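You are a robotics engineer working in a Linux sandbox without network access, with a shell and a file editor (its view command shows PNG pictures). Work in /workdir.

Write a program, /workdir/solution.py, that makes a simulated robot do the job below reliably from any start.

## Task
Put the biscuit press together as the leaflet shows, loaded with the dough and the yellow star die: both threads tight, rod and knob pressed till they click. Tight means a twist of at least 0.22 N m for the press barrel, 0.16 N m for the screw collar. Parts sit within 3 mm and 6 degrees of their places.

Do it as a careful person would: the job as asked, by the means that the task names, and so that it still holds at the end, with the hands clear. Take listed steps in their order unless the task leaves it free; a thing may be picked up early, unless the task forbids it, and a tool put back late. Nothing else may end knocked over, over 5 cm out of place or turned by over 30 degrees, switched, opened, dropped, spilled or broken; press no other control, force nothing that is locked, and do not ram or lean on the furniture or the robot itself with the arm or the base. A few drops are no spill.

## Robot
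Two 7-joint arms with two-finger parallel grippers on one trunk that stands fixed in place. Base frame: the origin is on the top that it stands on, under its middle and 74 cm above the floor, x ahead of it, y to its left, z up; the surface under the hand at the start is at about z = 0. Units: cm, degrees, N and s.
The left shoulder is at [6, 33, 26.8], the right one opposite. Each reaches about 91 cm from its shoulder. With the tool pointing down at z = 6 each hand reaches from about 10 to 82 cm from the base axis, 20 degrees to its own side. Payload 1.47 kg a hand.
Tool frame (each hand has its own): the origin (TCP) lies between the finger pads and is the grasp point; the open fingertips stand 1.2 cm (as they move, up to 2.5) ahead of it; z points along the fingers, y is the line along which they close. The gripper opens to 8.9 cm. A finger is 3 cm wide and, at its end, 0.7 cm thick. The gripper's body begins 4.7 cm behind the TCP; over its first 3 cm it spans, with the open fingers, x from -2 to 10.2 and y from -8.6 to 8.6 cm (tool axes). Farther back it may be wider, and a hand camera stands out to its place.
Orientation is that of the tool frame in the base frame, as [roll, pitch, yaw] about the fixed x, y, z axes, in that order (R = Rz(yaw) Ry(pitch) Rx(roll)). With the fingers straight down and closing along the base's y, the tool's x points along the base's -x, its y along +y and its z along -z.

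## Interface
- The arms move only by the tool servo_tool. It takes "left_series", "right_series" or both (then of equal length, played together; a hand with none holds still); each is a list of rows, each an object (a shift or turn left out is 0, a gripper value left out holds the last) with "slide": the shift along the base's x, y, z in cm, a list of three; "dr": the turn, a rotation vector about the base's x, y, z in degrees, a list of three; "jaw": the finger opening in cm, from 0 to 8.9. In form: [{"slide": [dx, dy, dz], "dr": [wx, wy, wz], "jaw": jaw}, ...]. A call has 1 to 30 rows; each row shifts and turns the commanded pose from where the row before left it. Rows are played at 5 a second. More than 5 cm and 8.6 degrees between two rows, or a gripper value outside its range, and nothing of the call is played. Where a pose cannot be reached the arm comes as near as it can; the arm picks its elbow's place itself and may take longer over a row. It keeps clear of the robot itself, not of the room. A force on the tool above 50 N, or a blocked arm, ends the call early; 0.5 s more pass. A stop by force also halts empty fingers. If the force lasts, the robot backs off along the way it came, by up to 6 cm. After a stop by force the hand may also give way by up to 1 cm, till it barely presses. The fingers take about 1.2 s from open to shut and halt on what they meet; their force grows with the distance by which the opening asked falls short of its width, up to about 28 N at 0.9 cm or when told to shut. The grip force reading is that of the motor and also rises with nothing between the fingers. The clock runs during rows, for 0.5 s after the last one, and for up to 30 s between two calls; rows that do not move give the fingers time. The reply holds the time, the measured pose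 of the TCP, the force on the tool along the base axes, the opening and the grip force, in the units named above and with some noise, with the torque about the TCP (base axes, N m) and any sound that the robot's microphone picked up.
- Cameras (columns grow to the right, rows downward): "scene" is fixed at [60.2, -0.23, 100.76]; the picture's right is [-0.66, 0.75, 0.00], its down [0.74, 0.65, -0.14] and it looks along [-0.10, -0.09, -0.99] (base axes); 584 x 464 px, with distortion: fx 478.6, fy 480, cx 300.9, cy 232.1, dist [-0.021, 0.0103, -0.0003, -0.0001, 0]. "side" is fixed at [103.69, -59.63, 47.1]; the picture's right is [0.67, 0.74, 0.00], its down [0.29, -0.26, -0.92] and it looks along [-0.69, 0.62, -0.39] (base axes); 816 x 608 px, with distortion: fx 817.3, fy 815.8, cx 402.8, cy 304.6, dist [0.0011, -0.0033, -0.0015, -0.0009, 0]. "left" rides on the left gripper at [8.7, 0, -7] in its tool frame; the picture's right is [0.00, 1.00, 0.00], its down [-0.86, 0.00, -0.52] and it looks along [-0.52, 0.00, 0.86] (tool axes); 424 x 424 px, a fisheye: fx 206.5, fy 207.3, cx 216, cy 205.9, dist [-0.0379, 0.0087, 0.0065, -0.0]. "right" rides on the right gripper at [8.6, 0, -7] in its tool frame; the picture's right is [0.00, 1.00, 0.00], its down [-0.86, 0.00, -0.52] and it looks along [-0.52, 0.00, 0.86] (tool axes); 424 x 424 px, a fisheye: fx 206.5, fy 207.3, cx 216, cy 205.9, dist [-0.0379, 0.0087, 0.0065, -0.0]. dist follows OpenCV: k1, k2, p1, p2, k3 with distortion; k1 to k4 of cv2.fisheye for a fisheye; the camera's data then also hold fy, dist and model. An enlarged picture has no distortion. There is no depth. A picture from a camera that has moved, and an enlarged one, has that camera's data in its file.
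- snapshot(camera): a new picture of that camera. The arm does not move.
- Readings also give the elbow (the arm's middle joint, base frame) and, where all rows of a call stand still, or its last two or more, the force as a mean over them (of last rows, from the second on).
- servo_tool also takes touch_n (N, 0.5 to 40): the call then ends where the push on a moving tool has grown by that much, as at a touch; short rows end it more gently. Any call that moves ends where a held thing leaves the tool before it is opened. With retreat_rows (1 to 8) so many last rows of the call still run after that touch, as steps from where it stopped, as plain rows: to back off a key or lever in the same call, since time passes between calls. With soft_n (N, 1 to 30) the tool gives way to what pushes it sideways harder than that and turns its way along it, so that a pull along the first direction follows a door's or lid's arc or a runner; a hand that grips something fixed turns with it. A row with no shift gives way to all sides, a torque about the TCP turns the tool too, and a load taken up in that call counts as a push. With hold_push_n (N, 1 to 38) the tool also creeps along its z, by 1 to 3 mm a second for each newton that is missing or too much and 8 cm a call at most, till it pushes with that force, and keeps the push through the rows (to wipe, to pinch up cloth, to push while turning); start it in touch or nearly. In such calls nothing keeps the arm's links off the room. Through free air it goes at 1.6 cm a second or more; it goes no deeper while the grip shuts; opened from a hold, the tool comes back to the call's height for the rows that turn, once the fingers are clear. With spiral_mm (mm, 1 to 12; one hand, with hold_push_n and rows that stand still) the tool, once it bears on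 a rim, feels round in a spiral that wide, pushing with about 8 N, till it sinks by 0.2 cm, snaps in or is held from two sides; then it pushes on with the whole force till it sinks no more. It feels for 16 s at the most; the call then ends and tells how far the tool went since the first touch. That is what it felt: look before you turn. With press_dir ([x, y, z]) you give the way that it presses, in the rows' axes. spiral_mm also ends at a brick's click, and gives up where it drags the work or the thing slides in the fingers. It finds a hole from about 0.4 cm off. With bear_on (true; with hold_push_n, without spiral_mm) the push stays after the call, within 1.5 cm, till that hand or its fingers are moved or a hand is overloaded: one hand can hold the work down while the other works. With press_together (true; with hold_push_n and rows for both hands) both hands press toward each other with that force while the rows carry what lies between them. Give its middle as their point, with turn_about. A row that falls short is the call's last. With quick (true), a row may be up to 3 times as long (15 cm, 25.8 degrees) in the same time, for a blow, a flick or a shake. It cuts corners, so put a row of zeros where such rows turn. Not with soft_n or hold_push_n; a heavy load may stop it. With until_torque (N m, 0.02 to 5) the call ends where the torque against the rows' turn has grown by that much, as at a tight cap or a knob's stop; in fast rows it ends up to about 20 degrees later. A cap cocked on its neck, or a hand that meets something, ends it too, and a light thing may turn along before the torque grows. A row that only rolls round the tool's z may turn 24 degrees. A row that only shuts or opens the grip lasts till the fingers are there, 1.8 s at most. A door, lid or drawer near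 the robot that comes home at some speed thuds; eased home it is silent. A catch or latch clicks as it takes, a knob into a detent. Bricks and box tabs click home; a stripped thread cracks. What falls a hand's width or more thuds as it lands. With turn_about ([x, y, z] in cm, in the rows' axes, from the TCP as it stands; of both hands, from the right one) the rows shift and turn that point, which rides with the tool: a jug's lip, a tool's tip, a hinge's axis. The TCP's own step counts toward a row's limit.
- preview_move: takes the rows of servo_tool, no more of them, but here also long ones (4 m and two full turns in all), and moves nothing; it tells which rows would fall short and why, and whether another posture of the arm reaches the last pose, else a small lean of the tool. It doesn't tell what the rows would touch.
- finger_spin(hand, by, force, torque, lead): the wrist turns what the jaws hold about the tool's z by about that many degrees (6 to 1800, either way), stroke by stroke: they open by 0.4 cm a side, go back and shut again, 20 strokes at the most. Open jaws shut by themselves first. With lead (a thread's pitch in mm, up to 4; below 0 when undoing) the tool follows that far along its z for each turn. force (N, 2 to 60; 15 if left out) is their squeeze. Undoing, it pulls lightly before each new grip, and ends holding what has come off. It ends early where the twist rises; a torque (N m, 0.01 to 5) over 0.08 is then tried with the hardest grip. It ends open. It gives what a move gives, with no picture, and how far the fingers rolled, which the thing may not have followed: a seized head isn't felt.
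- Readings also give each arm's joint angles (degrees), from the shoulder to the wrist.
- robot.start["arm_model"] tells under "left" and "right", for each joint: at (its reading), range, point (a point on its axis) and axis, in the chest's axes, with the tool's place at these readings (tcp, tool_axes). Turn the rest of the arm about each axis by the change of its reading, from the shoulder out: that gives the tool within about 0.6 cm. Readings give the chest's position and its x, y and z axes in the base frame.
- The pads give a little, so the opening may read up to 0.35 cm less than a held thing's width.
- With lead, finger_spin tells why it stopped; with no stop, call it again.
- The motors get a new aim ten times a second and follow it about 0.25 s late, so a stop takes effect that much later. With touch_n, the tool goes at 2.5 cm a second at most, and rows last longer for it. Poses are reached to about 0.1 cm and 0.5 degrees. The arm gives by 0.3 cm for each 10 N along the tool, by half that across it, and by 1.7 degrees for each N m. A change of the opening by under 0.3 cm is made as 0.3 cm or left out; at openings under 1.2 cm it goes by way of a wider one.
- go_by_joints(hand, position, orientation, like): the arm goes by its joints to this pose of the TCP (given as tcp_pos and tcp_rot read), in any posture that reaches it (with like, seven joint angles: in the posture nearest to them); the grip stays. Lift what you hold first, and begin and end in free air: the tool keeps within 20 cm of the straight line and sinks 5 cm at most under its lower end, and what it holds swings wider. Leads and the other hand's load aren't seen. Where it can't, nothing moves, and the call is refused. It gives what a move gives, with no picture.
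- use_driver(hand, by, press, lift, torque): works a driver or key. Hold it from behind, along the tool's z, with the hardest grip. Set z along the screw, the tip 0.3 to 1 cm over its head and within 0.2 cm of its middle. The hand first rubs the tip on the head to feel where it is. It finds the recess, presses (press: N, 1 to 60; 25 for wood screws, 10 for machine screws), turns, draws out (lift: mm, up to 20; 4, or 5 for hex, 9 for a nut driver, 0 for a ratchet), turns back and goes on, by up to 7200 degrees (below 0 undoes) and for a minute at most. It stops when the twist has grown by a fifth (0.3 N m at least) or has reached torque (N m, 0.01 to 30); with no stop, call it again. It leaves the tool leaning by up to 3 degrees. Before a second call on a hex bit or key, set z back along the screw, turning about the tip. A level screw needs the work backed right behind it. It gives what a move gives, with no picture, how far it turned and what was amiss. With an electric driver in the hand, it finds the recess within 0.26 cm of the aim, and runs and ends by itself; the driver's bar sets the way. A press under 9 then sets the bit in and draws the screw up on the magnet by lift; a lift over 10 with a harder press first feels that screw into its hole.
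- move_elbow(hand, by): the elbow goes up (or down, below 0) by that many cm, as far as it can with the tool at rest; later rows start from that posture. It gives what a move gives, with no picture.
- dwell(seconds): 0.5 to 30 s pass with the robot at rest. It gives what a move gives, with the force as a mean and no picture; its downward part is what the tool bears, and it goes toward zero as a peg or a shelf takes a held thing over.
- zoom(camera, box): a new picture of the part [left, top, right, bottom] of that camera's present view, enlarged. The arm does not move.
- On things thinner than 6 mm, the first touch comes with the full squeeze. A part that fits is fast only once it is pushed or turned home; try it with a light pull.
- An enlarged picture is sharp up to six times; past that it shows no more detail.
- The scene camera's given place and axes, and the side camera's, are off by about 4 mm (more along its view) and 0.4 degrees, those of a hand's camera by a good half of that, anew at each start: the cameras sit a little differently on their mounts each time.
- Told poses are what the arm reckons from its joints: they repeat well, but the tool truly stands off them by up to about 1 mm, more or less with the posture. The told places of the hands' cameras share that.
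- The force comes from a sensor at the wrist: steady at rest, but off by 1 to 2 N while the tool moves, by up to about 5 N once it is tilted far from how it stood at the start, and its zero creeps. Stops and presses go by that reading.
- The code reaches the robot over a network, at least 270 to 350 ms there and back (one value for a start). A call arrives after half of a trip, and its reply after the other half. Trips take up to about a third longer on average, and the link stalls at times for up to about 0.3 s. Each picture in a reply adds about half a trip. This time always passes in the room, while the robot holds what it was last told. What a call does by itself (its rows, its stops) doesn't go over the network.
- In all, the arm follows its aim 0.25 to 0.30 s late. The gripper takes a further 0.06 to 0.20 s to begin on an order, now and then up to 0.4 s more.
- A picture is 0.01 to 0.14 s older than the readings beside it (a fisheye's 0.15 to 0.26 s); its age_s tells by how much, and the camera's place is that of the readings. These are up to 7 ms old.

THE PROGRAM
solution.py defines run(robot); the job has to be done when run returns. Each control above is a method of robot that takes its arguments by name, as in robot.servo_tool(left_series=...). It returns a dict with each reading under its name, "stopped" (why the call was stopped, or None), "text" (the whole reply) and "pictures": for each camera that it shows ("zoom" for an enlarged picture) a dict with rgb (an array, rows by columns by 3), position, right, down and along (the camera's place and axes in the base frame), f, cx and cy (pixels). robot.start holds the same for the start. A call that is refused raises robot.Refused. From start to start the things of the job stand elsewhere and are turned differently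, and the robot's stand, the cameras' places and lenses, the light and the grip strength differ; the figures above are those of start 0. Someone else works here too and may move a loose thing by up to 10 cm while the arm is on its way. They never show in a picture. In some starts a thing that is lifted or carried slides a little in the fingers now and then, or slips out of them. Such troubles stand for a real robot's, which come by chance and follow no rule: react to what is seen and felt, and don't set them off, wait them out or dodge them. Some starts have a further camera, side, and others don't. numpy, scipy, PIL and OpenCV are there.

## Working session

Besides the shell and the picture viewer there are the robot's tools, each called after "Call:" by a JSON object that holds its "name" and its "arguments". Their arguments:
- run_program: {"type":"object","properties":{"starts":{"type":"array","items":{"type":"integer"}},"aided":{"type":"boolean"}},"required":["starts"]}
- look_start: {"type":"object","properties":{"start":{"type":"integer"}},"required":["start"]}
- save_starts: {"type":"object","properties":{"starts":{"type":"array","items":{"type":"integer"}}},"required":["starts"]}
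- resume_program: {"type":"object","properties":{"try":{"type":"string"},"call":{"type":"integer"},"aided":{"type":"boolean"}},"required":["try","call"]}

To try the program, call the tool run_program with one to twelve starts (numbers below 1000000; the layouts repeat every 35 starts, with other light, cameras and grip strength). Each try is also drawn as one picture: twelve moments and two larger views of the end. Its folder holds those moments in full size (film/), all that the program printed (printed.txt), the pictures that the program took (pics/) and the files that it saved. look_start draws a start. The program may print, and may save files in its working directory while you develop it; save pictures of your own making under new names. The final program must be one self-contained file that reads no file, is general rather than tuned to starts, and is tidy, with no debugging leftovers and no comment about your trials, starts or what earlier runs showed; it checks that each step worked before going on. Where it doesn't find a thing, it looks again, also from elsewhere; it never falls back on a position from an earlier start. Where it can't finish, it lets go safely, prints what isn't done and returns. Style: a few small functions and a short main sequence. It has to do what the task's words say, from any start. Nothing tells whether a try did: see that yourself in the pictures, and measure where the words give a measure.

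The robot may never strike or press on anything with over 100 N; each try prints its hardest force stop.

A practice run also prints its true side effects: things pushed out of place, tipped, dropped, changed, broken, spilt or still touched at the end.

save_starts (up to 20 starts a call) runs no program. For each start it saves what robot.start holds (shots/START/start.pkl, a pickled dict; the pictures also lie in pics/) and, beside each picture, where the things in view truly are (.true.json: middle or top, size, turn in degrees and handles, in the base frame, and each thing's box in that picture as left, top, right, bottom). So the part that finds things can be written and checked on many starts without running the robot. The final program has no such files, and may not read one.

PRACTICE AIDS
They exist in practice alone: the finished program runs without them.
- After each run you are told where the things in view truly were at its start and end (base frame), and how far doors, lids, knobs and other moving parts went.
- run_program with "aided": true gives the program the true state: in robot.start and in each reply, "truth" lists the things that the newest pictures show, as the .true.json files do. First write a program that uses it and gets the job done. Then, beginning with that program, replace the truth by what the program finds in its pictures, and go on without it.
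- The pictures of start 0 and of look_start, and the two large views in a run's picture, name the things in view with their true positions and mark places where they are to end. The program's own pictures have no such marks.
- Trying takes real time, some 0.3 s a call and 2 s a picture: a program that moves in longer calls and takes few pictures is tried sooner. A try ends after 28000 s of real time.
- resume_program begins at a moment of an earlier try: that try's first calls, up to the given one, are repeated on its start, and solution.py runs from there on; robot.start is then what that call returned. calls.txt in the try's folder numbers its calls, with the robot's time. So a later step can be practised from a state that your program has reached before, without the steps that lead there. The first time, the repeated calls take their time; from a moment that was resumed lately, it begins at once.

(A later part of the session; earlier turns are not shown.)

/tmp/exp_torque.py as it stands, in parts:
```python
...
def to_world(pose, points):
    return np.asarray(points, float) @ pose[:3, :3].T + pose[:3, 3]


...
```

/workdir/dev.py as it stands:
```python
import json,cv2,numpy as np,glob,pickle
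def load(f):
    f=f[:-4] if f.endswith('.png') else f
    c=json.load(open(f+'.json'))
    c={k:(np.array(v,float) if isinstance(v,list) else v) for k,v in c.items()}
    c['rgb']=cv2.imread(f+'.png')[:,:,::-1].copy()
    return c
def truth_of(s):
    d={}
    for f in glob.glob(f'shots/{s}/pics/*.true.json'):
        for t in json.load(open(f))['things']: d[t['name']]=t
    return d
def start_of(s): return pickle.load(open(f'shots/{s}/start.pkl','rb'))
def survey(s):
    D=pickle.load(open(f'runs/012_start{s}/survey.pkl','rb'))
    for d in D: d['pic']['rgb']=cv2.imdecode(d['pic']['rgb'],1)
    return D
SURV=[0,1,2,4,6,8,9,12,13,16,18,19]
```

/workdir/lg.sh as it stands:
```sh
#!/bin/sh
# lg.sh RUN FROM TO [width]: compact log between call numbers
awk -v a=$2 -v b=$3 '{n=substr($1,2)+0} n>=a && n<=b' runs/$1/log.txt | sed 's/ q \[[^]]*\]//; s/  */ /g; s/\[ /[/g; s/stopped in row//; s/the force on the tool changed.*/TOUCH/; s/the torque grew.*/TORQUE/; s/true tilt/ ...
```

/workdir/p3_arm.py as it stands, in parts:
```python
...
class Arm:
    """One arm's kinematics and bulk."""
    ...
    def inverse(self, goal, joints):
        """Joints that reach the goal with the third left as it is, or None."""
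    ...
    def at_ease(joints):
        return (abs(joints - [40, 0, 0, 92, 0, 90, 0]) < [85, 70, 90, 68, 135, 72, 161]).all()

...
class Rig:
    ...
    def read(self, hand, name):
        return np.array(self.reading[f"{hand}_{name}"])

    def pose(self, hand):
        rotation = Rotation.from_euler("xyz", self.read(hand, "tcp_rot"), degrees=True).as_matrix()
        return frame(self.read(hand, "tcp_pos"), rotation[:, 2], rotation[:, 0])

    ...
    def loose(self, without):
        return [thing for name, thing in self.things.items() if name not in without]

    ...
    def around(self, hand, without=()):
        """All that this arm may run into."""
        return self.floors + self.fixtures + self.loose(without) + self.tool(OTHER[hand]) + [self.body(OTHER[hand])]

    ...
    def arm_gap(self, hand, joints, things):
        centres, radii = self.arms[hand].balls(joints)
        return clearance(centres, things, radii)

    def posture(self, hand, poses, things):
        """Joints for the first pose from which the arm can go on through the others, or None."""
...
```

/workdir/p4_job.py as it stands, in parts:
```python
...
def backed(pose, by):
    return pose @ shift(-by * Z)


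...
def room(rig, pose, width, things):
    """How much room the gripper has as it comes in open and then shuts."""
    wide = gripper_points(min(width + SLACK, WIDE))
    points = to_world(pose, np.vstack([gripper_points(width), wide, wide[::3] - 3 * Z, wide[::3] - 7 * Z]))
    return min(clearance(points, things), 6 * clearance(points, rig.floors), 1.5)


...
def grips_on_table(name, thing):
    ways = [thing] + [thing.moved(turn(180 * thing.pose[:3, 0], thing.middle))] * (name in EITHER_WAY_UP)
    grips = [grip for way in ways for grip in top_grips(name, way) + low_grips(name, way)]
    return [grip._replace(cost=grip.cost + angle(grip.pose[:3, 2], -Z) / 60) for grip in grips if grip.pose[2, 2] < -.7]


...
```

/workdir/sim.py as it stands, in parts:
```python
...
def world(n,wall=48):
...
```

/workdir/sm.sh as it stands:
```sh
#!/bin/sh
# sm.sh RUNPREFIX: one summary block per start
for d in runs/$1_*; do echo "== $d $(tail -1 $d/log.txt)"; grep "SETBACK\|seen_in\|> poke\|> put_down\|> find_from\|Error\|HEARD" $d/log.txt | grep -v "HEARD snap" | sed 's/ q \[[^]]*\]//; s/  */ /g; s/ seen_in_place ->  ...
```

```bash
cd /workdir && sh sm.sh 018; cat vt.py; cat > /tmp/c.py <<'E'
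exec(open('sim.py').read())
for wall in (46,47.5,50):
    rig=world(1,wall)
    for k in ('die','barrel','dough','piston'): rig.things.pop(k)
    print(rig.things['rod'].foot, rig.fixtures[-1].foot)
    grips=grips_on_table('rod',rig.things['rod'])
    things=rig.fixtures+rig.loose(['rod'])
    for g in grips:
        gap=room(rig,g.pose,g.width,things)
        if gap>.1:
            j=rig.posture('left',[backed(g.pose,g.overlap+13),g.pose],rig.around('left',['rod']))
            j2=rig.posture('right',[backed(g.pose,g.overlap+13),g.pose],rig.around('right',['rod']))
            if wall==46: print(np.round(g.pose[:3,0],1),np.round(g.pose[:3,2],1),round(gap,2),None if j is None else np.round(j),None if j2 is None else np.round(j2))
E
python3 - < /tmp/c.py
```

```text
== runs/018_start0 [618] cpu 46.926385734
[49] .62 z1.34,0.4;[94] .69 z3.03,0.1;[202] .70 z2.09,1.7;[235] .27 z2.1,2.0;[267] .81 z8.26,0.6;[305] .67 z10.17,0.2;[340] .93 z11.96,0.3;[481] .93 z11.25,0.4;[492] SETBACK in easiest there is no room for a grip;[513] SETBACK in hand_over the spring slipped from the fingers;[523] > find_from_elsewhere ['spring'];[574] .86 z13.73,4.5;[616] .86 z19.66,0.7;
== runs/018_start1 [374] cpu 48.876302641
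HEARD thud STOP stopped (right hand): the held thing left the tool; the commanded pose is now the measured one;[31] SETBACK in line_up stopped (right hand): the held thing left the tool; the commanded pose is now the meas;[32] SETBACK in recover the die slipped from the fingers;[68] .60 z1.37,0.3;[113] .76 z3.07,0.5;[228] .77 z2.24,0.4;[240] SETBACK in pick_up the fingers missed the dough;[279] .19 z2.,1.8;[283] .07 z2.18,3.6;[287] .21 z2.08,1.8;[318] .84 z8.31,1.6;[323] SETBACK in easiest there is no room for a grip;[329] SETBACK in easiest there is no room for a grip;[335] SETBACK in easiest there is no room for a grip;[341] SETBACK in easiest there is no room for a grip;[347] SETBACK in easiest there is no room for a grip;[353] SETBACK in easiest there is no room for a grip;[359] SETBACK in easiest there is no room for a grip;[365] SETBACK in easiest there is no room for a grip;[371] SETBACK in easiest there is no room for a grip;
== runs/018_start2 [616] cpu 44.32130079
[46] .60 z1.39,0.5;[53] > find_from_elsewhere ['press'];[97] .80 z3.08,0.5;[223] .75 z2.24,0.2;[236] SETBACK in pick_up the dough slipped from the fingers;[273] .24 z2.1,1.6;[307] .86 z8.24,0.9;[352] .68 z10.33,2.2;[389] .91 z11.98,0.3;[395] > find_from_elsewhere ['press'];[527] .93 z11.27,0.6;[533] > find_from_elsewhere ['press'];[567] .86 z13.93,2.5;[572] > find_from_elsewhere ['press'];[614] .84 z19.7,0.5;
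== runs/018_start4 [581] cpu 65.304587695
[48] .58 z1.42,0.3;[94] .78 z2.98,0.1;[207] .81 z2.24,0.1;[255] .19 z1.97,0.5;[259] .27 z2.13,0.2;[290] .83 z8.27,1.1;[327] .67 z10.07,2.0;[364] .92 z11.9,0.3;[496] .92 z11.2,0.2;[511] SETBACK in pick_up the fingers missed the spring;[521] SETBACK in easiest there is no room for a grip;[540] SETBACK in hand_over the spring slipped from the fingers;[548] SETBACK in easiest there is no room for a grip;[554] SETBACK in easiest there is no room for a grip;[560] SETBACK in easiest there is no room for a grip;[566] SETBACK in easiest there is no room for a grip;[572] SETBACK in easiest there is no room for a grip;[578] SETBACK in easiest there is no room for a grip;
import time
from dev import *
from mont import mont
exec(open('p1_geo.py').read()); exec(open('p2_see.py').read())
np.set_printoptions(precision=2,suppress=True,linewidth=200)
NAME={"press foot ring":"ring","star die":"die","press barrel":"barrel","chilled dough log":"dough","piston":"piston","plunger rod":"rod","screw collar":"collar","long spring":"spring","palm knob":"knob","flower die":"blue die","heart die":"pink die","die board":"die board","plunger board":"rod board","biscuit press leaflet":"leaflet"}
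def undist(p):
    p=dict(p); K=np.array([[p['f'],0,p['cx']],[0,p['fy'],p['cy']],[0,0,1]]); K2=K.copy(); K2[1,1]=p['f']
    p['rgb']=cv2.undistort(p['rgb'],K,np.array(p['dist']),None,K2); return p
def tint_of(p,fish=False):
    C=chroma(cv2.GaussianBlur(p['rgb'].astype(np.float32),(0,0),1.5)).reshape(2,-1)
    w=(abs(C[0]+.13)<.12)&(abs(C[1]+.5)<.25)
    return np.array([np.median(C[0][w]),np.percentile(C[1][w],40)])
def draw(view,things,crop=None,up=1):
    im=cv2.resize(view.rgb.clip(0,255).astype(np.uint8)[:,:,::-1],None,fx=up,fy=up,interpolation=cv2.INTER_CUBIC).copy()
    for t,c in zip(things,[(0,255,0),(255,255,0)]*20):
        for u in (view.edges(t,t.shape.reach/12)[1]+.5)*up-.5: cv2.circle(im,(int(u[0]*16),int(u[1]*16)),14,c,-1,cv2.LINE_AA,4)
    return im
def placed(shape,middle,axis):
    return Thing(shape,frame(np.array(middle)-unit(axis)*shape.middle[2],axis))
exec(open('p3_arm.py').read())
def rpose(r,h): 
    T=np.eye(4); T[:3,:3]=Rotation.from_euler('xyz',r[h+'_tcp_rot'],degrees=True).as_matrix(); T[:3,3]=r[h+'_tcp_pos']; return T
[36.1  26.4   1.05] [36.07 26.43  1.  ]
[1. 0. 0.] [ 0.  0. -1.] 1.5 None None
[1.  0.3 0. ] [ 0.  0. -1.] 1.5 None None
[0.9 0.5 0. ] [ 0.  0. -1.] 1.5 None None
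[0.7 0.7 0. ] [ 0.  0. -1.] 1.5 None None
[0.5 0.9 0. ] [ 0.  0. -1.] 1.5 None None
[0.3 1.  0. ] [ 0.  0. -1.] 1.5 None None
[0. 1. 0.] [ 0.  0. -1.] 1.5 None None
[-0.3  1.   0. ] [ 0.  0. -1.] 1.5 None None
[-0.5  0.9  0. ] [ 0.  0. -1.] 1.5 None None
[-0.7  0.7  0. ] [ 0.  0. -1.] 1.5 None None
[-0.9  0.5  0. ] [ 0.  0. -1.] 1.5 None None
[-1.   0.3  0. ] [ 0.  0. -1.] 1.5 None None
[-1.  0.  0.] [ 0.  0. -1.] 1.5 None None
[-1.  -0.3  0. ] [ 0.  0. -1.] 1.5 None None
[-0.9 -0.5  0. ] [ 0.  0. -1.] 1.5 None None
[-0.7 -0.7  0. ] [ 0.  0. -1.] 1.5 None None
[-0.5 -0.9  0. ] [ 0.  0. -1.] 1.5 None None
[-0.3 -1.   0. ] [ 0.  0. -1.] 1.5 None None
[-0. -1.  0.] [ 0.  0. -1.] 1.5 None None
[ 0.3 -1.   0. ] [ 0.  0. -1.] 1.5 None None
[ 0.5 -0.9  0. ] [ 0.  0. -1.] 1.5 None None
[ 0.7 -0.7  0. ] [ 0.  0. -1.] 1.5 None None
[ 0.9 -0.5  0. ] [ 0.  0. -1.] 1.5 None None
[ 1.  -0.3  0. ] [ 0.  0. -1.] 1.5 None None
[36.1  26.4   1.05] [36.07 26.43  1.  ]
[36.1  26.4   1.05] [36.07 26.43  1.  ]
```

```bash
cd /workdir && grep -n "SETBACK" runs/018_start1/log.txt | head; grep -n "rod" runs/018_start1/log.txt | head -30 | cut -c1-200
```

```text
39:[31] SETBACK in line_up stopped (right hand): the held thing left the tool; the commanded pose is now the measured one
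42:[32] SETBACK in recover the die slipped from the fingers
282:[240] SETBACK in pick_up the fingers missed the dough
399:[323] SETBACK in easiest there is no room for a grip
408:[329] SETBACK in easiest there is no room for a grip
417:[335] SETBACK in easiest there is no room for a grip
426:[341] SETBACK in easiest there is no room for a grip
435:[347] SETBACK in easiest there is no room for a grip
444:[353] SETBACK in easiest there is no room for a grip
453:[359] SETBACK in easiest there is no room for a grip
392:[318] > do_step ['rod']
393:[318] > survey ['press', 'rod']
397:[323]    rec rod sc 0.74 foot [36.19 26.51  1.06] tilt 0.0 err [0.09 0.11 0.01] true tilt 0 ['323_scene']
398:[323] > pick_up ['rod']
403:[326] > do_step ['rod']
404:[326] > survey ['press', 'rod']
406:[329]    rec rod sc 0.72 foot [36.18 26.51  0.98] tilt 0.0 err [ 0.08  0.11 -0.07] true tilt 0 ['329_scene']
407:[329] > pick_up ['rod']
412:[332] > do_step ['rod']
413:[332] > survey ['press', 'rod']
415:[335]    rec rod sc 0.72 foot [36.18 26.5   1.  ] tilt 0.0 err [ 0.08  0.1  -0.05] true tilt 0 ['335_scene']
416:[335] > pick_up ['rod']
421:[338] > do_step ['rod']
422:[338] > survey ['press', 'rod']
424:[341]    rec rod sc 0.73 foot [36.18 26.5   1.  ] tilt 0.0 err [ 0.08  0.1  -0.05] true tilt 0 ['341_scene']
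425:[341] > pick_up ['rod']
430:[344] > do_step ['rod']
431:[344] > survey ['press', 'rod']
433:[347]    rec rod sc 0.72 foot [36.18 26.5   1.  ] tilt 0.0 err [ 0.08  0.1  -0.05] true tilt 0 ['347_scene']
434:[347] > pick_up ['rod']
439:[350] > do_step ['rod']
440:[350] > survey ['press', 'rod']
442:[353]    rec rod sc 0.72 foot [36.18 26.5   1.  ] tilt 0.0 err [ 0.08  0.1  -0.05] true tilt 0 ['353_scene']
443:[353] > pick_up ['rod']
448:[356] > do_step ['rod']
449:[356] > survey ['press', 'rod']
451:[359]    rec rod sc 0.72 foot [36.18 26.5   1.  ] tilt 0.0 err [ 0.08  0.1  -0.05] true tilt 0 ['359_scene']
452:[359] > pick_up ['rod']
457:[362] > do_step ['rod']
458:[362] > survey ['press', 'rod']
```

```bash
cd /workdir && cat > /tmp/c.py <<'E'
exec(open('sim.py').read())
rig=world(1,47.5)
a=rig.arms['left']; print(np.c_[a.low,a.high])
for k in ('die','barrel','dough','piston'): rig.things.pop(k)
grips=grips_on_table('rod',rig.things['rod'])
around=rig.around('left',['rod'])
for g in grips[:24:4]:
    for so in (13,4,-g.overlap):
        goal=backed(g.pose,g.overlap+so)
        x, y, _ = to_world(goal, -27 * Z) - a.points[0]
        bearing = np.degrees(np.arctan2(y, x)) * a.axes[0, 2]
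        for elbow in (0,-30,30):
            j=a.inverse(goal,[bearing,0,elbow,110,0,70,0])
            if j is not None: print(np.round(g.pose[:3,0],1),so,np.round(goal[:3,3]),np.round(j),Arm.at_ease(j),[round(rig.arm_gap('left',j,[t]),1) for t in around[:8]])
E
python3 - < /tmp/c.py | head -40
```

```text
[[-175.  175.]
 [-116.  118.]
 [-175.  175.]
 [  -3.  181.]
 [-175.  175.]
 [ -95.  178.]
 [-175.  175.]]
[1. 0. 0.] 13 [36. 26. 27.] [ 12. -34.   0. 140.  -0.  73.  12.] True [4.0, 4.0, 4.0, 4.0, 4.0, np.float64(0.6), 4.0, 4.0]
[1. 0. 0.] 13 [36. 26. 27.] [ 51. -40. -30. 140. -19.  77.  32.] True [4.0, 4.0, 4.0, 4.0, 4.0, np.float64(-9.6), 4.0, 4.0]
[1. 0. 0.] 13 [36. 26. 27.] [-26. -40.  30. 140.  19.  77.  -7.] True [4.0, 4.0, 4.0, np.float64(-0.5), 4.0, 4.0, 4.0, 4.0]
[1. 0. 0.] 4 [36. 26. 18.] [ 12. -29.   0. 152.  -0.  57.  12.] True [4.0, 4.0, 4.0, 4.0, 4.0, np.float64(1.1), 4.0, 4.0]
[1. 0. 0.] 4 [36. 26. 18.] [ 44. -34. -30. 152. -19.  59.  28.] True [4.0, 4.0, 4.0, 4.0, 4.0, np.float64(-7.0), 4.0, 4.0]
[1. 0. 0.] 4 [36. 26. 18.] [-20. -34.  30. 152.  19.  59.  -4.] True [4.0, 4.0, 4.0, np.float64(0.3), 4.0, 4.0, 4.0, 4.0]
[1. 0. 0.] -6.6 [36. 26.  7.] [ 12. -14.   0. 161.  -0.  33.  12.] False [4.0, 4.0, 4.0, 4.0, 4.0, np.float64(2.7), 4.0, 4.0]
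[1. 0. 0.] -6.6 [36. 26.  7.] [ 40. -16. -30. 161. -14.  34.  23.] False [4.0, 4.0, 4.0, 4.0, 4.0, np.float64(-1.2), 4.0, 4.0]
[1. 0. 0.] -6.6 [36. 26.  7.] [-15. -16.  30. 161.  14.  34.   2.] False [4.0, 4.0, 4.0, np.float64(0.8), 4.0, 4.0, 4.0, 4.0]
[0.5 0.9 0. ] 13 [36. 26. 27.] [ 12. -34.   0. 140.  -0.  73.  72.] True [4.0, 4.0, 4.0, 4.0, 4.0, np.float64(0.6), 4.0, 4.0]
[0.5 0.9 0. ] 13 [36. 26. 27.] [ 51. -40. -30. 140. -19.  77.  92.] True [4.0, 4.0, 4.0, 4.0, 4.0, np.float64(-9.6), 4.0, 4.0]
[0.5 0.9 0. ] 13 [36. 26. 27.] [-26. -40.  30. 140.  19.  77.  53.] True [4.0, 4.0, 4.0, np.float64(-0.5), 4.0, 4.0, 4.0, 4.0]
[0.5 0.9 0. ] 4 [36. 26. 18.] [ 12. -29.   0. 152.  -0.  57.  72.] True [4.0, 4.0, 4.0, 4.0, 4.0, np.float64(1.1), 4.0, 4.0]
[0.5 0.9 0. ] 4 [36. 26. 18.] [ 44. -34. -30. 152. -19.  59.  88.] True [4.0, 4.0, 4.0, 4.0, 4.0, np.float64(-7.0), 4.0, 4.0]
[0.5 0.9 0. ] 4 [36. 26. 18.] [-20. -34.  30. 152.  19.  59.  56.] True [4.0, 4.0, 4.0, np.float64(0.2), 4.0, 4.0, 4.0, 4.0]
[0.5 0.9 0. ] -6.6 [36. 26.  7.] [ 12. -14.   0. 161.   0.  33.  72.] False [4.0, 4.0, 4.0, 4.0, 4.0, np.float64(2.7), 4.0, 4.0]
[0.5 0.9 0. ] -6.6 [36. 26.  7.] [ 40. -16. -30. 161. -14.  34.  83.] False [4.0, 4.0, 4.0, 4.0, 4.0, np.float64(-1.2), 4.0, 4.0]
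[0.5 0.9 0. ] -6.6 [36. 26.  7.] [-15. -16.  30. 161.  14.  34.  62.] False [4.0, 4.0, 4.0, np.float64(0.8), 4.0, 4.0, 4.0, 4.0]
[-0.5  0.9  0. ] 13 [36. 26. 27.] [ 12. -34.   0. 140.  -0.  73. 132.] True [4.0, 4.0, 4.0, 4.0, 4.0, np.float64(0.6), 4.0, 4.0]
[-0.5  0.9  0. ] 13 [36. 26. 27.] [ 51. -40. -30. 140. -19.  77. 152.] True [4.0, 4.0, 4.0, 4.0, 4.0, np.float64(-9.6), 4.0, 4.0]
[-0.5  0.9  0. ] 13 [36. 26. 27.] [-26. -40.  30. 140.  19.  77. 113.] True [4.0, 4.0, 4.0, np.float64(-0.5), 4.0, 4.0, 4.0, 4.0]
[-0.5  0.9  0. ] 4 [36. 26. 18.] [ 12. -29.   0. 152.  -0.  57. 132.] True [4.0, 4.0, 4.0, 4.0, 4.0, np.float64(1.1), 4.0, 4.0]
[-0.5  0.9  0. ] 4 [36. 26. 18.] [ 44. -34. -30. 152. -19.  60. 148.] True [4.0, 4.0, 4.0, 4.0, 4.0, np.float64(-7.0), 4.0, 4.0]
[-0.5  0.9  0. ] 4 [36. 26. 18.] [-19. -34.  30. 152.  19.  59. 117.] True [4.0, 4.0, 4.0, np.float64(0.3), 4.0, 4.0, 4.0, 4.0]
[-0.5  0.9  0. ] -6.6 [36. 26.  7.] [ 12. -14.   0. 161.  -0.  33. 132.] False [4.0, 4.0, 4.0, 4.0, 4.0, np.float64(2.7), 4.0, 4.0]
[-0.5  0.9  0. ] -6.6 [36. 26.  7.] [ 40. -16. -30. 161. -14.  34. 143.] False [4.0, 4.0, 4.0, 4.0, 4.0, np.float64(-1.2), 4.0, 4.0]
[-0.5  0.9  0. ] -6.6 [36. 26.  7.] [-15. -16.  30. 161.  14.  34. 122.] False [4.0, 4.0, 4.0, np.float64(0.8), 4.0, 4.0, 4.0, 4.0]
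[-1.  0.  0.] 13 [36. 26. 27.] [  51.  -40.  -30.  140.  -19.   77. -148.] True [4.0, 4.0, 4.0, 4.0, 4.0, np.float64(-9.6), 4.0, 4.0]
[-1.  0.  0.] 4 [36. 26. 18.] [  44.  -34.  -30.  152.  -19.   59. -152.] True [4.0, 4.0, 4.0, 4.0, 4.0, np.float64(-7.0), 4.0, 4.0]
[-1.  0.  0.] -6.6 [36. 26.  7.] [  40.  -16.  -30.  161.  -14.   34. -157.] False [4.0, 4.0, 4.0, 4.0, 4.0, np.float64(-1.2), 4.0, 4.0]
[-0.5 -0.9  0. ] 13 [36. 26. 27.] [  12.  -34.    0.  140.   -0.   73. -108.] True [4.0, 4.0, 4.0, 4.0, 4.0, np.float64(0.6), 4.0, 4.0]
[-0.5 -0.9  0. ] 13 [36. 26. 27.] [ 51. -40. -30. 140. -19.  77. -88.] True [4.0, 4.0, 4.0, 4.0, 4.0, np.float64(-9.6), 4.0, 4.0]
[-0.5 -0.9  0. ] 13 [36. 26. 27.] [ -26.  -40.   30.  140.   19.   77. -127.] True [4.0, 4.0, 4.0, np.float64(-0.5), 4.0, 4.0, 4.0, 4.0]
```

```bash
cd /workdir && sh lg.sh 018_start1 238 258 170; echo; sh lg.sh 018_start2 232 252 170; echo; grep -h -A3 "jaw 3.5" runs/01[5-8]*/log.txt | sed 's/ q \[[^]]*\]//; s/  */ /g' | grep "op " | sed 's/.* op //' | tr '\n' ';'
```

```text
[238] t482 R joints [42.99 -15.81 12.54] F [-0.5 0.4 -0.6] Mz -0.01 op 6.59 0.1 
[239] t485 R 12 rows [43.03 -15.77 7.96] F [0.2 0.5 -0.4] Mz -0.01 op 6.59 0.1 
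[240] t487 R jaw 3.5 [43.05 -15.77 8.04] F [0.6 0.8 1.8] Mz 0.0 op 3.07 14.7 
[240] SETBACK in pick_up the fingers missed the dough
[240] > recover []
[242] t490 L jaw 8.9 [34.95 38.01 31.98] F [0.5 0.5 0.1] Mz -0.01 op 8.9 0.0 
[243] t492 R jaw 5.5 [42.99 -15.78 7.98] F [0. 0.7 -0.2] Mz -0.01 op 5.47 0.1 
[244] t497 R 11 rows [42.98 -15.83 18.02] F [0.3 0.4 0. ] Mz -0.01 op 5.47 0.0 
[244] > do_step ['dough']
[244] > survey ['press', 'dough']
[245] t499 R joints [34.95 -38.05 31.94] F [0.1 0.3 -0.5] Mz -0.01 op 5.47 0.1 
[247] rec press sc 0.87 foot [48.02 -0.05 -0.09] tilt 0.0 err [0.12 0.15 -0.09] tt 0 ['247_scene']
[248] rec dough sc 0.82 foot [43.42 -15.57 0.43] tilt 0.0 err [0.12 0.23 -0.57] tt 0 ['248_scene']
[248] > pick_up ['dough']
[249] t503 R jaw 6.7 [34.98 -38.02 31.93] F [0.4 0.4 -0.5] Mz -0.02 op 6.69 0.1 
[250] t506 R joints [43.48 -15.67 22.56] F [-0.1 0.7 -0.4] Mz -0.01 op 6.69 0.1 
[251] rec dough sc 0.83 foot [42.88 -15.71 0.42] tilt 0.0 err [-0.42 0.09 -0.58] tt 0 ['251_right']
[252] t509 R joints [43.09 -15.8 13.56] F [0.4 0.5 -0.2] Mz -0.02 op 6.69 0.0 
[253] rec dough sc 0.83 foot [43.1 -15.72 1.09] tilt 0.0 err [-0.2 0.08 0.09] tt 0 ['251_right', '253_right']
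[254] t512 R joints [43.03 -15.65 12.55] F [0. 0.6 -0.4] Mz -0.01 op 6.69 0.1 
[255] t515 R 12 rows [43.01 -15.69 7.97] F [-0.2 0.3 -0.2] Mz -0.02 op 6.69 0.2 
[256] t517 R jaw 3.5 [43.06 -15.66 8.04] F [0.3 0.7 0.6] Mz -0.02 op 3.58 2.5 
[257] t520 R 10 rows [43.07 -15.66 16.99] F [0.2 0.3 -1.5] Mz -0.02 op 3.58 2.3 
[257] > put_in ['right', 'dough']
[257] > line_up ['right', 'dough']
[258] t521 L jaw 8.9 [34.95 38.01 31.98] F [0.5 0.5 -0.2] Mz -0.01 op 8.9 0.0 

[232] rec dough sc 0.80 foot [52.53 -13.85 1.13] tilt 0.0 err [-0.17 -0.25 0.13] tt 0 ['230_right', '232_right']
[233] t470 R joints [52.43 -13.85 12.6 ] F [0. 0. 0.4] Mz -0.01 op 6.63 0.0 
[234] t473 R 12 rows [52.42 -13.86 7.84] F [0.4 0.4 0.4] Mz -0.01 op 6.63 0.0 
[235] t476 R jaw 3.5 [52.45 -13.85 7.91] F [0.6 0.5 0.7] Mz -0.01 op 3.55 5.5 
[236] REFUSED servo_tool the dough slipped from the fingers {}
[236] SETBACK in pick_up the dough slipped from the fingers
[236] > recover []
[238] t480 L jaw 8.9 [34.98 38.01 32.02] F [-0.2 -0.3 -0.6] Mz 0.02 op 8.89 0.1 
[239] t481 R jaw 5.4 [52.46 -13.83 10.65] F [0.3 0.3 0.5] Mz 0.0 op 5.34 0.1 
[239] > do_step ['dough']
[239] > survey ['press', 'dough']
[240] t483 R joints [52.51 -13.84 16.71] F [0.1 0. 0.2] Mz -0.02 op 5.34 0.0 
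[241] t485 R joints [35.01 -38.05 31.93] F [0.2 0.2 0.7] Mz -0.01 op 5.34 0.0 
[243] rec press sc 0.81 foot [43. -1.5 0.04] tilt 0.0 err [-0.2 0.2 0.04] tt 0 ['243_scene']
[244] rec press sc 0.81 foot [43.02 -1.49 0.05] tilt 0.0 err [-0.18 0.21 0.05] tt 0 ['244_scene']
[245] rec dough sc 0.81 foot [52.16 -13.67 0.16] tilt 0.0 err [-0.44 0.13 -0.84] tt 0 ['245_scene']
[245] > pick_up ['dough']
[246] t491 R jaw 6.7 [35.01 -38.05 32.01] F [0.2 0.4 0.4] Mz -0.01 op 6.63 0.1 
[247] t493 R joints [52.34 -13.62 22.53] F [0.3 0.2 0.4] Mz -0.01 op 6.63 0.1 
[248] rec dough sc 0.81 foot [52.31 -14.13 0.63] tilt 0.0 err [-0.29 -0.33 -0.37] tt 0 ['248_right']
[249] t496 R joints [52.33 -14.22 13.5 ] F [0. 0.3 0.5] Mz 0.0 op 6.63 0.1 
[250] rec dough sc 0.79 foot [52.4 -14.08 1.03] tilt 0.0 err [-0.2 -0.28 0.03] tt 0 ['248_right', '250_right']
[251] t499 R joints [52.37 -14.07 12.54] F [0.3 0.1 0.6] Mz 0.0 op 6.63 0.0 
[252] t502 R 12 rows [52.41 -14.09 7.95] F [0.1 0.2 0.6] Mz 0.0 op 6.63 0.1 

3.6 3.6 ;3.6 3.1 ;3.59 3.7 ;3.59 3.4 ;3.64 3.6 ;3.64 2.8 ;3.07 14.7 ;8.9 0.0 ;3.58 2.5 ;3.58 2.3 ;3.55 5.5 ;3.55 3.8 ;3.55 2.7 ;3.61 2.9 ;3.61 2.4 ;3.61 2.9 ;3.56 2.5 ;5.96 0.0 ;5.96 0.0 ;5.96 0.1 ;
```

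```bash
cd /workdir && sh lg.sh 018_start0 486 545 190
```

```text
[487] rec press sc 0.88 foot [45.16 -10.61 0.12] tilt 0.0 err [0.06 -0.11 0.12] tt 0 ['487_scene']
[488] rec spring sc 0.78 foot [26.85 16.35 0.9 ] tilt 79.6 err [-0.04 -0.15 0.4 ] tt 90 ['488_scene']
[488] > pick_up ['spring']
[489] t987 L jaw 4.5 [34.99 37.96 32.04] F [0. -0.3 0.9] Mz 0.01 op 4.48 0.0 
[490] t989 L joints [34.55 19.02 26.04] F [-0.1 0.1 0.7] Mz 0.01 op 4.48 0.0 
[491] t991 L joints [34.55 19.02 17.18] F [-0.1 -0.2 0.8] Mz 0.02 op 4.48 0.2 
[492] rec spring sc 0.75 foot [26.85 16.2 0.64] tilt 88.0 err [0.01 -0.26 -0.26] tt 90 ['492_left']
[492] > recover []
[494] t996 L jaw 6.5 [34.56 19.03 17.19] F [0. -0.2 0.8] Mz 0.01 op 6.48 0.0 
[495] t997 R jaw 8.9 [34.97 -38. 32.02] F [-0.2 0.2 0.6] Mz 0.0 op 8.84 0.1 
[495] > do_step ['spring']
[495] > survey ['press', 'spring']
[496] t999 L joints [34.61 19.07 25.96] F [-0.2 0.1 0.6] Mz 0.02 op 6.48 0.1 
[497] t1000 L joints [34.98 38.07 32. ] F [0. 0. 1.] Mz 0.0 op 6.48 0.1 
[499] rec press sc 0.88 foot [45.16 -10.61 0.12] tilt 0.0 err [0.06 -0.11 0.12] tt 0 ['499_scene']
[500] rec spring sc 0.78 foot [26.95 16.33 0.98] tilt 77.6 err [0.04 -0.19 0.58] tt 90 ['500_scene']
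[500] > pick_up ['spring']
[501] t1005 L jaw 4.5 [35. 38.02 31.98] F [-0.1 0. 0.9] Mz -0.01 op 4.48 0.1 
[502] t1006 L joints [34.09 18.96 25.96] F [-0.1 -0.1 0.8] Mz 0.0 op 4.48 0.0 
[503] t1008 L joints [34.14 19.01 17.44] F [-0.1 -0.1 0.9] Mz 0.01 op 4.48 0.1 
[504] rec spring sc 0.73 foot [27. 16.18 0.7 ] tilt 83.3 err [0.16 -0.22 0.03] tt 90 ['504_left']
[505] t1011 L joints [33.03 15.28 8.43] F [-0.2 -0.3 0.8] Mz -0.01 op 4.48 0.1 
[506] rec spring sc 0.73 foot [32.86 15.39 1.57] tilt 93.2 err [0.5 -0.15 0.41] tt 90 ['504_left', '506_left']
[507] t1013 L joints [33.01 15.35 7.12] F [0.3 -0.2 0.8] Mz -0.01 op 4.48 0.1 
[508] t1016 L 11 rows [31.85 15.6 3.09] F [0. 0.1 0.7] Mz 0.0 op 4.48 0.1 
[509] t1018 L jaw 0.0 [31.8 15.58 3.09] F [-0.2 0.1 0.8] Mz 0.02 op 2.0 27.5 
[510] t1021 L 10 rows [31.81 15.55 12.09] F [-0.1 0.2 0.4] Mz 0.01 op 2.0 28.0 
[510] > hand_over ['left', 'spring']
[511] t1023 L joints [31.78 15.65 28. ] F [-0.1 -0.1 0.3] Mz -0.01 op 2.0 27.7 
[512] t1025 L joints [48.04 3.05 28.02] F [0.2 0.6 0.5] Mz 0.01 op 1.96 28.0 
[513] REFUSED go_by_joints the spring slipped from the fingers {'position': array([48. , 3. , 24.3]), 'like': array([18.4, 0. , 0. , 127.9, 69.3, 56.2, 64.3])}
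[513] SETBACK in hand_over the spring slipped from the fingers
[513] > recover []
[515] t1030 L jaw 2.0 [48.04 3.01 24.26] F [0.2 0.2 0.6] Mz 0.0 op 2.0 0.1 
[516] t1031 R jaw 8.9 [34.97 -38. 32.01] F [-0.1 0.4 0.5] Mz -0.01 op 8.84 0.0 
[516] > do_step ['spring']
[516] > survey ['press', 'spring']
[517] t1032 L joints [48. 3.02 27.95] F [0. 0. 0.4] Mz 0.03 op 2.0 0.0 
[518] t1035 L joints [34.98 37.99 31.99] F [0.1 -0.4 0.7] Mz -0.01 op 2.0 0.0 
[520] rec press sc 0.89 foot [45.15 -10.61 0.11] tilt 0.0 err [0.05 -0.11 0.11] tt 0 ['520_scene']
[521] rec spring sc 0.47 foot [28.95 4.53 1.03] tilt 82.4 err [-21.93 -7.1 -0.6 ] tt 90 ['521_scene']
[522] rec spring sc 0.51 foot [29.2 4.1 1.85] tilt 100.7 err [-21.96 -7.55 -0.67] tt 90 ['522_scene']
[523] rec spring sc 0.46 foot [28.99 4.53 1.14] tilt 85.3 err [-21.94 -7.08 -0.63] tt 90 ['523_scene']
[523] > find_from_elsewhere ['spring']
[524] t1040 L joints [41.99 33.96 31.99] F [-0.2 0.1 0.4] Mz -0.02 op 2.0 0.1 
[526] rec spring sc 0.27 foot [22.32 40.45 0.88] tilt 0.0 err [-28.68 26.05 1.68] tt 90 ['526_left']
[527] rec spring sc 0.22 foot [21.46 29.53 0.75] tilt 0.0 err [-29.54 15.13 1.55] tt 90 ['527_left']
[528] rec spring sc 0.70 foot [51.35 11.41 1.48] tilt 91.2 err [0.21 -0.2 -0.58] tt 90 ['528_left']
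[528] > pick_up ['spring']
[529] t1046 L jaw 4.5 [41.97 33.98 31.98] F [0. 0.1 0.4] Mz -0.02 op 4.48 0.0 
[530] t1048 L joints [51.26 16.39 25.17] F [0. 0.4 0.3] Mz -0.01 op 4.48 0.1 
[531] t1050 L joints [51.28 16.41 18.21] F [0.3 -0.3 1.3] Mz -0.01 op 4.48 0.0 
[532] rec spring sc 0.69 foot [51.68 11.68 0.66] tilt 81.9 err [0.24 0.02 -0.94] tt 90 ['532_left']
[533] t1052 L joints [51.21 14.67 9.63] F [0. 0.1 0.5] Mz 0.0 op 4.48 0.1 
[534] rec spring sc 0.72 foot [51.68 11.6 1.15] tilt 82.5 err [0.21 -0.06 -0.48] tt 90 ['532_left', '534_left']
[535] t1055 L joints [51.78 11.51 8.3 ] F [-0.1 0.4 0.5] Mz 0.0 op 4.48 0.0 
[536] t1058 L 11 rows [51.63 12.15 3.98] F [-0.2 0.1 0.8] Mz 0.0 op 4.48 0.0 
[537] t1060 L jaw 0.0 [51.68 12.02 3.94] F [-0.1 0. 1. ] Mz -0.01 op 2.0 27.7 
[538] t1062 L 10 rows [51.61 12.09 12.99] F [0.2 -0.1 0.4] Mz -0.01 op 2.0 27.8 
[538] > hand_over ['left', 'spring']
[539] t1064 L joints [51.58 12.01 25.92] F [-0.1 -0.3 0.4] Mz -0.02 op 2.0 27.9 
[540] t1066 L joints [47.56 4.89 23.84] F [0. 0.1 0.3] Mz 0.02 op 2.0 28.2 
[541] t1069 L joints [48.04 2.6 24.25] F [0. 0. 0.5] Mz 0.02 op 2.0 27.7 
[542] t1071 R jaw 4.5 [34.97 -37.99 32.01] F [0. 0.4 0.4] Mz 0.0 op 4.48 0.1 
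[543] t1074 R joints [47.99 -10.67 34.81] F [-0.1 0.3 0.6] Mz -0.02 op 4.48 0.0 
[544] fit spring sc 0.60 foot [49.39 2.09 22.59] tilt 48.2 err [1.37 0.7 0.16] tt 50 ['544_right']
[545] t1076 R 4 rows [47.97 -6.64 30.22] F [-0.1 0.5 0.6] Mz -0.02 op 4.48 0.0 
```

```bash
cd /workdir && sh lg.sh 018_start4 498 550 170; python3 - <<'E'
from dev import *
for n in (0,1,4,14,19,2): print(n, truth_of(n)['long spring'])
E
```

```text
[498] t993 R joints [44.65 -8.66 25.17] F [-0.1 -0.4 -0.6] Mz -0.03 op 7.39 0.2 
[499] t996 R joints [35. -38.07 32.02] F [0. -0.7 -0.2] Mz -0.03 op 7.39 0.1 
[501] rec press sc 0.88 foot [44.55 -1.95 0.03] tilt 0.0 err [-0.05 -0.25 0.03] tt 0 ['501_scene']
[502] rec spring sc 0.67 foot [58.74 7.05 0.93] tilt 90.6 err [-0.02 -0.09 -0.1 ] tt 90 ['502_scene']
[502] > pick_up ['spring']
[503] t1000 L jaw 4.5 [35.08 38. 31.96] F [-0.1 -0.2 0. ] Mz -0.02 op 4.51 0.2 
[504] t1003 L joints [58.61 8.56 25.25] F [-0.3 0. 0.2] Mz -0.02 op 4.51 0.0 
[505] t1005 L joints [58.69 8.44 17.24] F [0. 0. 0.2] Mz -0.01 op 4.48 0.0 
[506] rec spring sc 0.76 foot [58.49 7.01 0.58] tilt 82.7 err [0.01 -0.11 -0.06] tt 90 ['506_left']
[507] t1008 L joints [58.58 7.18 8.27] F [0. 0.1 -0.5] Mz 0.0 op 4.48 0.1 
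[508] rec spring sc 0.79 foot [58.37 7.18 0.54] tilt 84.3 err [-0.1 0.06 -0.18] tt 90 ['506_left', '508_left']
[509] t1010 L joints [58.48 7.54 7.28] F [-0.1 0.2 0.2] Mz -0.01 op 4.48 0.1 
[510] t1013 L 11 rows [58.32 7.8 2.92] F [-0.2 -0.1 0.3] Mz -0.01 op 4.48 0.1 
[511] t1015 L jaw 0.0 [58.33 7.85 2.95] F [-0.3 -0.1 0.2] Mz -0.02 op 0.0 16.9 
[511] SETBACK in pick_up the fingers missed the spring
[511] > recover []
[513] t1018 L jaw 2.0 [58.32 7.85 2.94] F [-0.3 -0.2 0.2] Mz -0.02 op 1.99 0.1 
[514] t1020 R jaw 8.9 [35.03 -37.99 32. ] F [-0.2 -0.6 -0.3] Mz -0.04 op 8.88 0.1 
[515] t1025 L 11 rows [58.42 6.92 13.05] F [-0.3 0.2 -0.1] Mz -0.03 op 1.99 0.1 
[515] > do_step ['spring']
[515] > survey ['press', 'spring']
[516] t1026 L joints [58.36 6.83 25.46] F [-0.2 0.2 0.1] Mz -0.02 op 1.99 0.0 
[517] t1029 L joints [35. 38.03 32.05] F [0. 0.2 -0.1] Mz -0.01 op 1.99 0.0 
[519] rec press sc 0.86 foot [44.53 -1.96 0.01] tilt 0.0 err [-0.07 -0.26 0.01] tt 0 ['519_scene']
[520] rec spring sc 0.02 foot [57.36 6.62 0.5 ] tilt 0.0 err [-10.44 0.02 2.3 ] tt 90 ['520_scene']
[521] rec spring sc 0.68 foot [21.52 15.96 2.7 ] tilt 118.5 err [-43.82 9.49 0.36] tt 90 ['521_scene']
[521] > pick_up ['spring']
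[521] > recover []
[523] t1036 L jaw 4.0 [35.01 37.95 32.04] F [-0.2 0. -0.1] Mz -0.01 op 4.0 0.0 
[524] t1037 R jaw 8.9 [35.03 -37.99 32. ] F [0. -0.8 -0.3] Mz -0.03 op 8.88 0.1 
[524] > do_step ['spring']
[524] > survey ['press', 'spring']
[526] rec press sc 0.86 foot [44.56 -1.95 0.03] tilt 0.0 err [-0.04 -0.25 0.03] tt 0 ['526_scene']
[527] rec spring sc 0.67 foot [21.28 15.97 1.45] tilt 87.3 err [-43.73 9.49 0.58] tt 90 ['527_scene']
[528] rec spring sc 0.76 foot [68.36 3.82 1.74] tilt 97.1 err [-0.03 -0.07 0.4 ] tt 90 ['528_scene']
[528] > pick_up ['spring']
[529] t1042 L jaw 4.5 [35.01 37.95 32.04] F [-0.2 -0.1 -0.1] Mz -0.01 op 4.48 0.1 
[530] t1044 L joints [55.31 26.85 34.94] F [-0.2 0.1 0.2] Mz -0.01 op 4.48 0.0 
[531] t1047 L joints [67.76 6.92 25.34] F [-0.3 0.2 0.1] Mz 0.0 op 4.48 0.2 
[532] t1048 L joints [67.82 6.94 17.6 ] F [-0.4 -0.2 0.1] Mz 0.01 op 4.48 0.0 
[533] rec spring sc 0.81 foot [68.54 3.99 1.03] tilt 89.4 err [0.04 0.1 0.06] tt 90 ['533_left']
[534] t1051 L joints [67.58 8.1 8.44] F [-0.2 0.1 0.1] Mz -0.02 op 4.48 0.2 
[535] rec spring sc 0.82 foot [68.65 3.78 1.04] tilt 101.7 err [0.34 -0.13 -0.53] tt 90 ['533_left', '535_left']
[536] t1054 L joints [68.51 4.65 8.15] F [-0.7 0.3 -0.3] Mz -0.03 op 4.48 0.0 
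[537] t1058 L 13 rows [68.39 5.27 2.92] F [-0.2 -0.1 0.3] Mz -0.02 op 4.48 0.1 
[538] t1060 L jaw 0.0 [68.39 5.27 2.93] F [-0.3 -0.1 0.4] Mz -0.02 op 1.99 28.3 
[539] t1063 L 10 rows [68.37 5.3 11.82] F [0.1 -0.3 -0.4] Mz -0.02 op 1.99 27.2 
[539] > hand_over ['left', 'spring']
[540] REFUSED go_by_joints the spring slipped from the fingers {'position': array([61.5, 1.4, 16.4]), 'like': array([24.9, 39.8, -2.6, 72.1, 21.4, 73.1, 45.7])}
[540] SETBACK in hand_over the spring slipped from the fingers
[540] > recover []
[542] t1069 L jaw 2.0 [61.9 1.5 16.06] F [-0.3 0. -0.2] Mz 0.0 op 1.99 0.0 
[543] t1070 R jaw 8.9 [35.03 -37.99 32. ] F [-0.1 -0.7 -0.4] Mz -0.03 op 8.88 0.2 
[543] > do_step ['spring']
[543] > survey ['press', 'spring']
[544] t1072 L joints [61.81 1.43 25.94] F [-0.2 0.1 -0.2] Mz 0.0 op 1.99 0.1 
[545] t1074 L joints [34.98 37.99 31.98] F [-0.1 0. 0.1] Mz -0.01 op 1.99 0.1 
[547] rec press sc 0.85 foot [44.54 -1.96 0.01] tilt 0.0 err [-0.06 -0.26 0.01] tt 0 ['547_scene']
[548] rec spring sc 0.90 foot [68.47 -2.14 0.68] tilt 0.0 err [0.17 -0.04 0.68] tt 0 ['548_scene']
[548] > pick_up ['spring']
[548] > recover []
[550] t1083 L jaw 4.0 [35.01 37.97 31.98] F [-0.1 0. 0. ] Mz -0.01 op 4.0 0.0 
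0 {'name': 'long spring', 'centre': [29.6, 16.0, 1.0], 'size': [2.0, 1.9, 5.6], 'yaw': -99.0, 'tilt': 90, 'foot_top_z': [-0.3, 2.3], 'box': [168, 66, 183, 99]}
1 {'name': 'long spring', 'centre': [34.5, 33.7, 1.0], 'size': [2.0, 1.9, 5.6], 'yaw': -173.0, 'tilt': 90, 'foot_top_z': [-0.3, 2.2], 'box': [192, 124, 224, 137]}
4 {'name': 'long spring', 'centre': [58.3, 9.9, 1.0], 'size': [2.0, 1.9, 5.6], 'yaw': 3.0, 'tilt': 90, 'foot_top_z': [0.0, 1.9], 'box': [142, 219, 165, 227]}
14 {'name': 'long spring', 'centre': [37.2, 33.1, 1.0], 'size': [2.0, 1.9, 5.6], 'yaw': 0.0, 'tilt': 90, 'foot_top_z': [-0.3, 2.2], 'box': [246, 129, 280, 141]}
19 {'name': 'long spring', 'centre': [37.1, 34.0, 1.0], 'size': [2.0, 1.9, 5.6], 'yaw': 2.0, 'tilt': 90, 'foot_top_z': [0.0, 1.9], 'box': [173, 86, 209, 99]}
2 {'name': 'long spring', 'centre': [54.1, 20.3, 3.8], 'size': [2.0, 1.9, 5.6], 'yaw': -159.0, 'tilt': 0, 'foot_top_z': [1.0, 6.6], 'box': [99, 160, 119, 180]}
```

```bash
cd /workdir && ls runs/018_start4 | grep -v "^[ov][0-9]" ; python3 - <<'E'
import cv2,numpy as np
ims=[cv2.imread(f'runs/018_start4/o{t}.jpg') for t in ('527_scene','528_scene','508_left')]+[cv2.imread('runs/018_start0/o544_right.jpg')]
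ims=[cv2.resize(i,(int(i.shape[1]*330/i.shape[0]),330)) for i in ims]
cv2.imwrite('v/a.jpg',np.hstack(ims))
E
sh lg.sh 018_start1 22 48 160
```

```text
calls.txt
film
film.png
fits.pkl
log.txt
pics
printed.txt
solution.py
[22] t33 R joints [53.41 -21.43 8.93] F [0. 0.1 -0.4] Mz 0.0 op 7.62 0.0 
[23] rec die sc 0.91 foot [53.42 -21.52 2.26] tilt 0.0 err [-0.08 0.08 0.21] tt 0 ['021_right', '023_right']
[24] t35 R joints [53.35 -21.31 7.92] F [0. 0.1 0. ] Mz 0.0 op 7.62 0.0 
[25] t38 R 9 rows [53.48 -21.41 4.57] F [-0.1 -0.2 0. ] Mz 0.01 op 7.62 0.1 
[26] t40 R jaw 0.0 [53.5 -21.4 4.59] F [0.1 -0.3 0.3] Mz 0.0 op 4.93 27.1 
[27] t43 R 10 rows [53.49 -21.44 13.6 ] F [0.1 0. -0.4] Mz 0.0 op 4.93 27.1 
[27] > put_in ['right', 'die']
[27] > line_up ['right', 'die']
[28] t44 L jaw 8.9 [35.01 31.01 31.94] F [0. -0.1 -0.1] Mz 0.01 op 8.9 0.1 
[29] t47 L joints [47.96 16.55 19. ] F [-0.3 -0.6 -1.6] Mz 0.05 op 8.9 0.1 
[30] t48 R joints [53.5 -21.45 16.09] F [0.4 0. -0.3] Mz 0.0 op 4.93 27.4 
[31] t51 R joints [51.92 -10.58 16.23] F [0.2 -0.1 -0.1] Mz 0.0 op 1.44 1.7 HEARD thud STOP stopped  the held thing left the tool; the commanded pose is now the
[31] SETBACK in line_up stopped  the held thing left the tool; the commanded pose is now the measured one
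[31] > recover []
[32] REFUSED dwell the die slipped from the fingers {}
[32] SETBACK in recover the die slipped from the fingers
[32] > recover []
[34] t56 L jaw 8.9 [47.94 16.57 19.01] F [-0.3 -0.3 -1.4] Mz 0.06 op 8.9 0.0 
[35] t57 R jaw 2.0 [51.93 -10.61 16.23] F [0.3 0. -0.4] Mz 0.0 op 1.98 0.1 
[35] > do_step ['die']
[35] > survey ['press', 'die']
[36] t60 L joints [34.97 38.05 31.94] F [0.1 -0.1 -0.5] Mz 0.01 op 8.9 0.1 
[37] t62 R joints [34.97 -38.02 32.02] F [0.2 0. 0.4] Mz 0.0 op 1.98 0.0 
[39] rec press sc 0.95 foot [47.83 -0.07 -0.04] tilt 0.0 err [0.13 0.13 -0.04] tt 0 ['039_scene']
[40] rec die sc 0.91 foot [54.85 -5.76 1.72] tilt 0.0 err [0.15 -0.06 1.57] tt 177 ['040_scene']
[40] > pick_up ['die']
[41] t67 R jaw 7.6 [35.01 -38. 32.04] F [0.1 0.1 -0.1] Mz 0.0 op 7.55 0.1 
[42] t70 R joints [54.79 -5.7 15.88] F [0.2 0.1 -0.1] Mz 0.0 op 7.55 0.0 
[43] rec die sc 0.87 foot [54.94 -5.8 1.04] tilt 0.0 err [0.24 -0.1 0.89] tt 177 ['043_right']
[44] t73 R joints [54.59 -5.75 7.01] F [0.1 0.1 -0.4] Mz 0.0 op 7.55 0.0 
[45] rec die sc 0.83 foot [54.82 -5.82 0.63] tilt 0.0 err [0.12 -0.12 0.48] tt 177 ['043_right', '045_right']
[46] t76 R joints [54.4 -5.81 5.98] F [0.4 0.1 -0.3] Mz 0.0 op 7.55 0.1 
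[47] t79 R 9 rows [54.43 -5.77 2.55] F [0. 0. -0.3] Mz -0.01 op 7.55 0.1 
[48] t81 R jaw 0.0 [54.43 -5.78 2.59] F [-0.1 -0.1 0.1] Mz 0.0 op 4.96 27.0 
```

View /workdir/v/a.jpg

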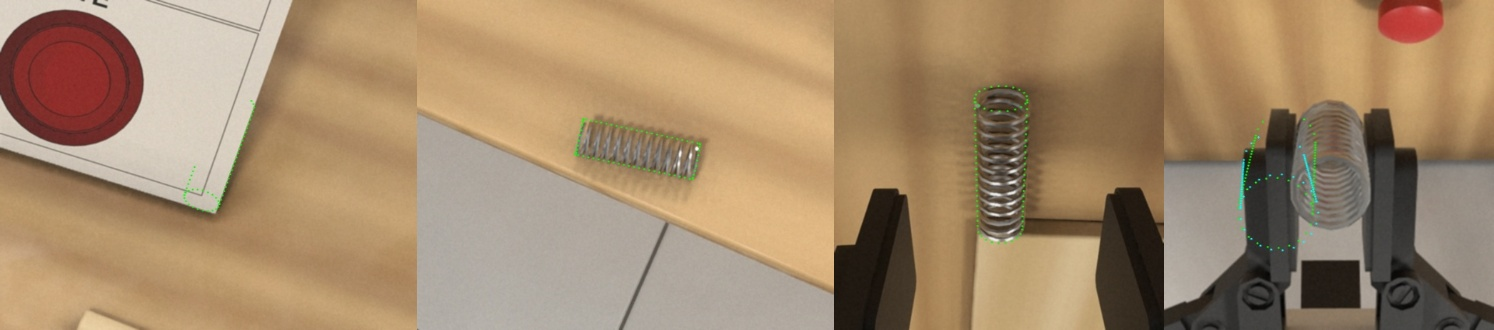

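```bash
cd /workdir
cat > solution.py <<'E'
import numpy as np
def run(robot):
    def jaw(*js):
        r=robot.servo_tool(right_series=[{"jaw":j} for j in js]); return r["right_opening"], r["right_grip_force"], r["time"]
    for name,steps in (("one",[[3.5]]),("two",[[4.4],[3.5]]),("ramp",[[4.4],[4.1,3.8,3.5,3.5,3.5]]),("ramp2",[list(np.linspace(6.4,3.5,10))+[3.5]*3])):
        out=[]
        for k in range(30):
            t0=jaw(6.7)[2]
            for s in steps: o=jaw(*map(float,s))
            w=robot.dwell(seconds=.5)
            out.append((o[0],w["right_opening"]))
        out=np.array(out)
        print(name,round(o[2]-t0,1),np.sort(out[:,0])[[0,1,2,15,-2,-1]],np.sort(out[:,1])[[0,1,2,15,-2,-1]])
E
```

```text
(no output)
```

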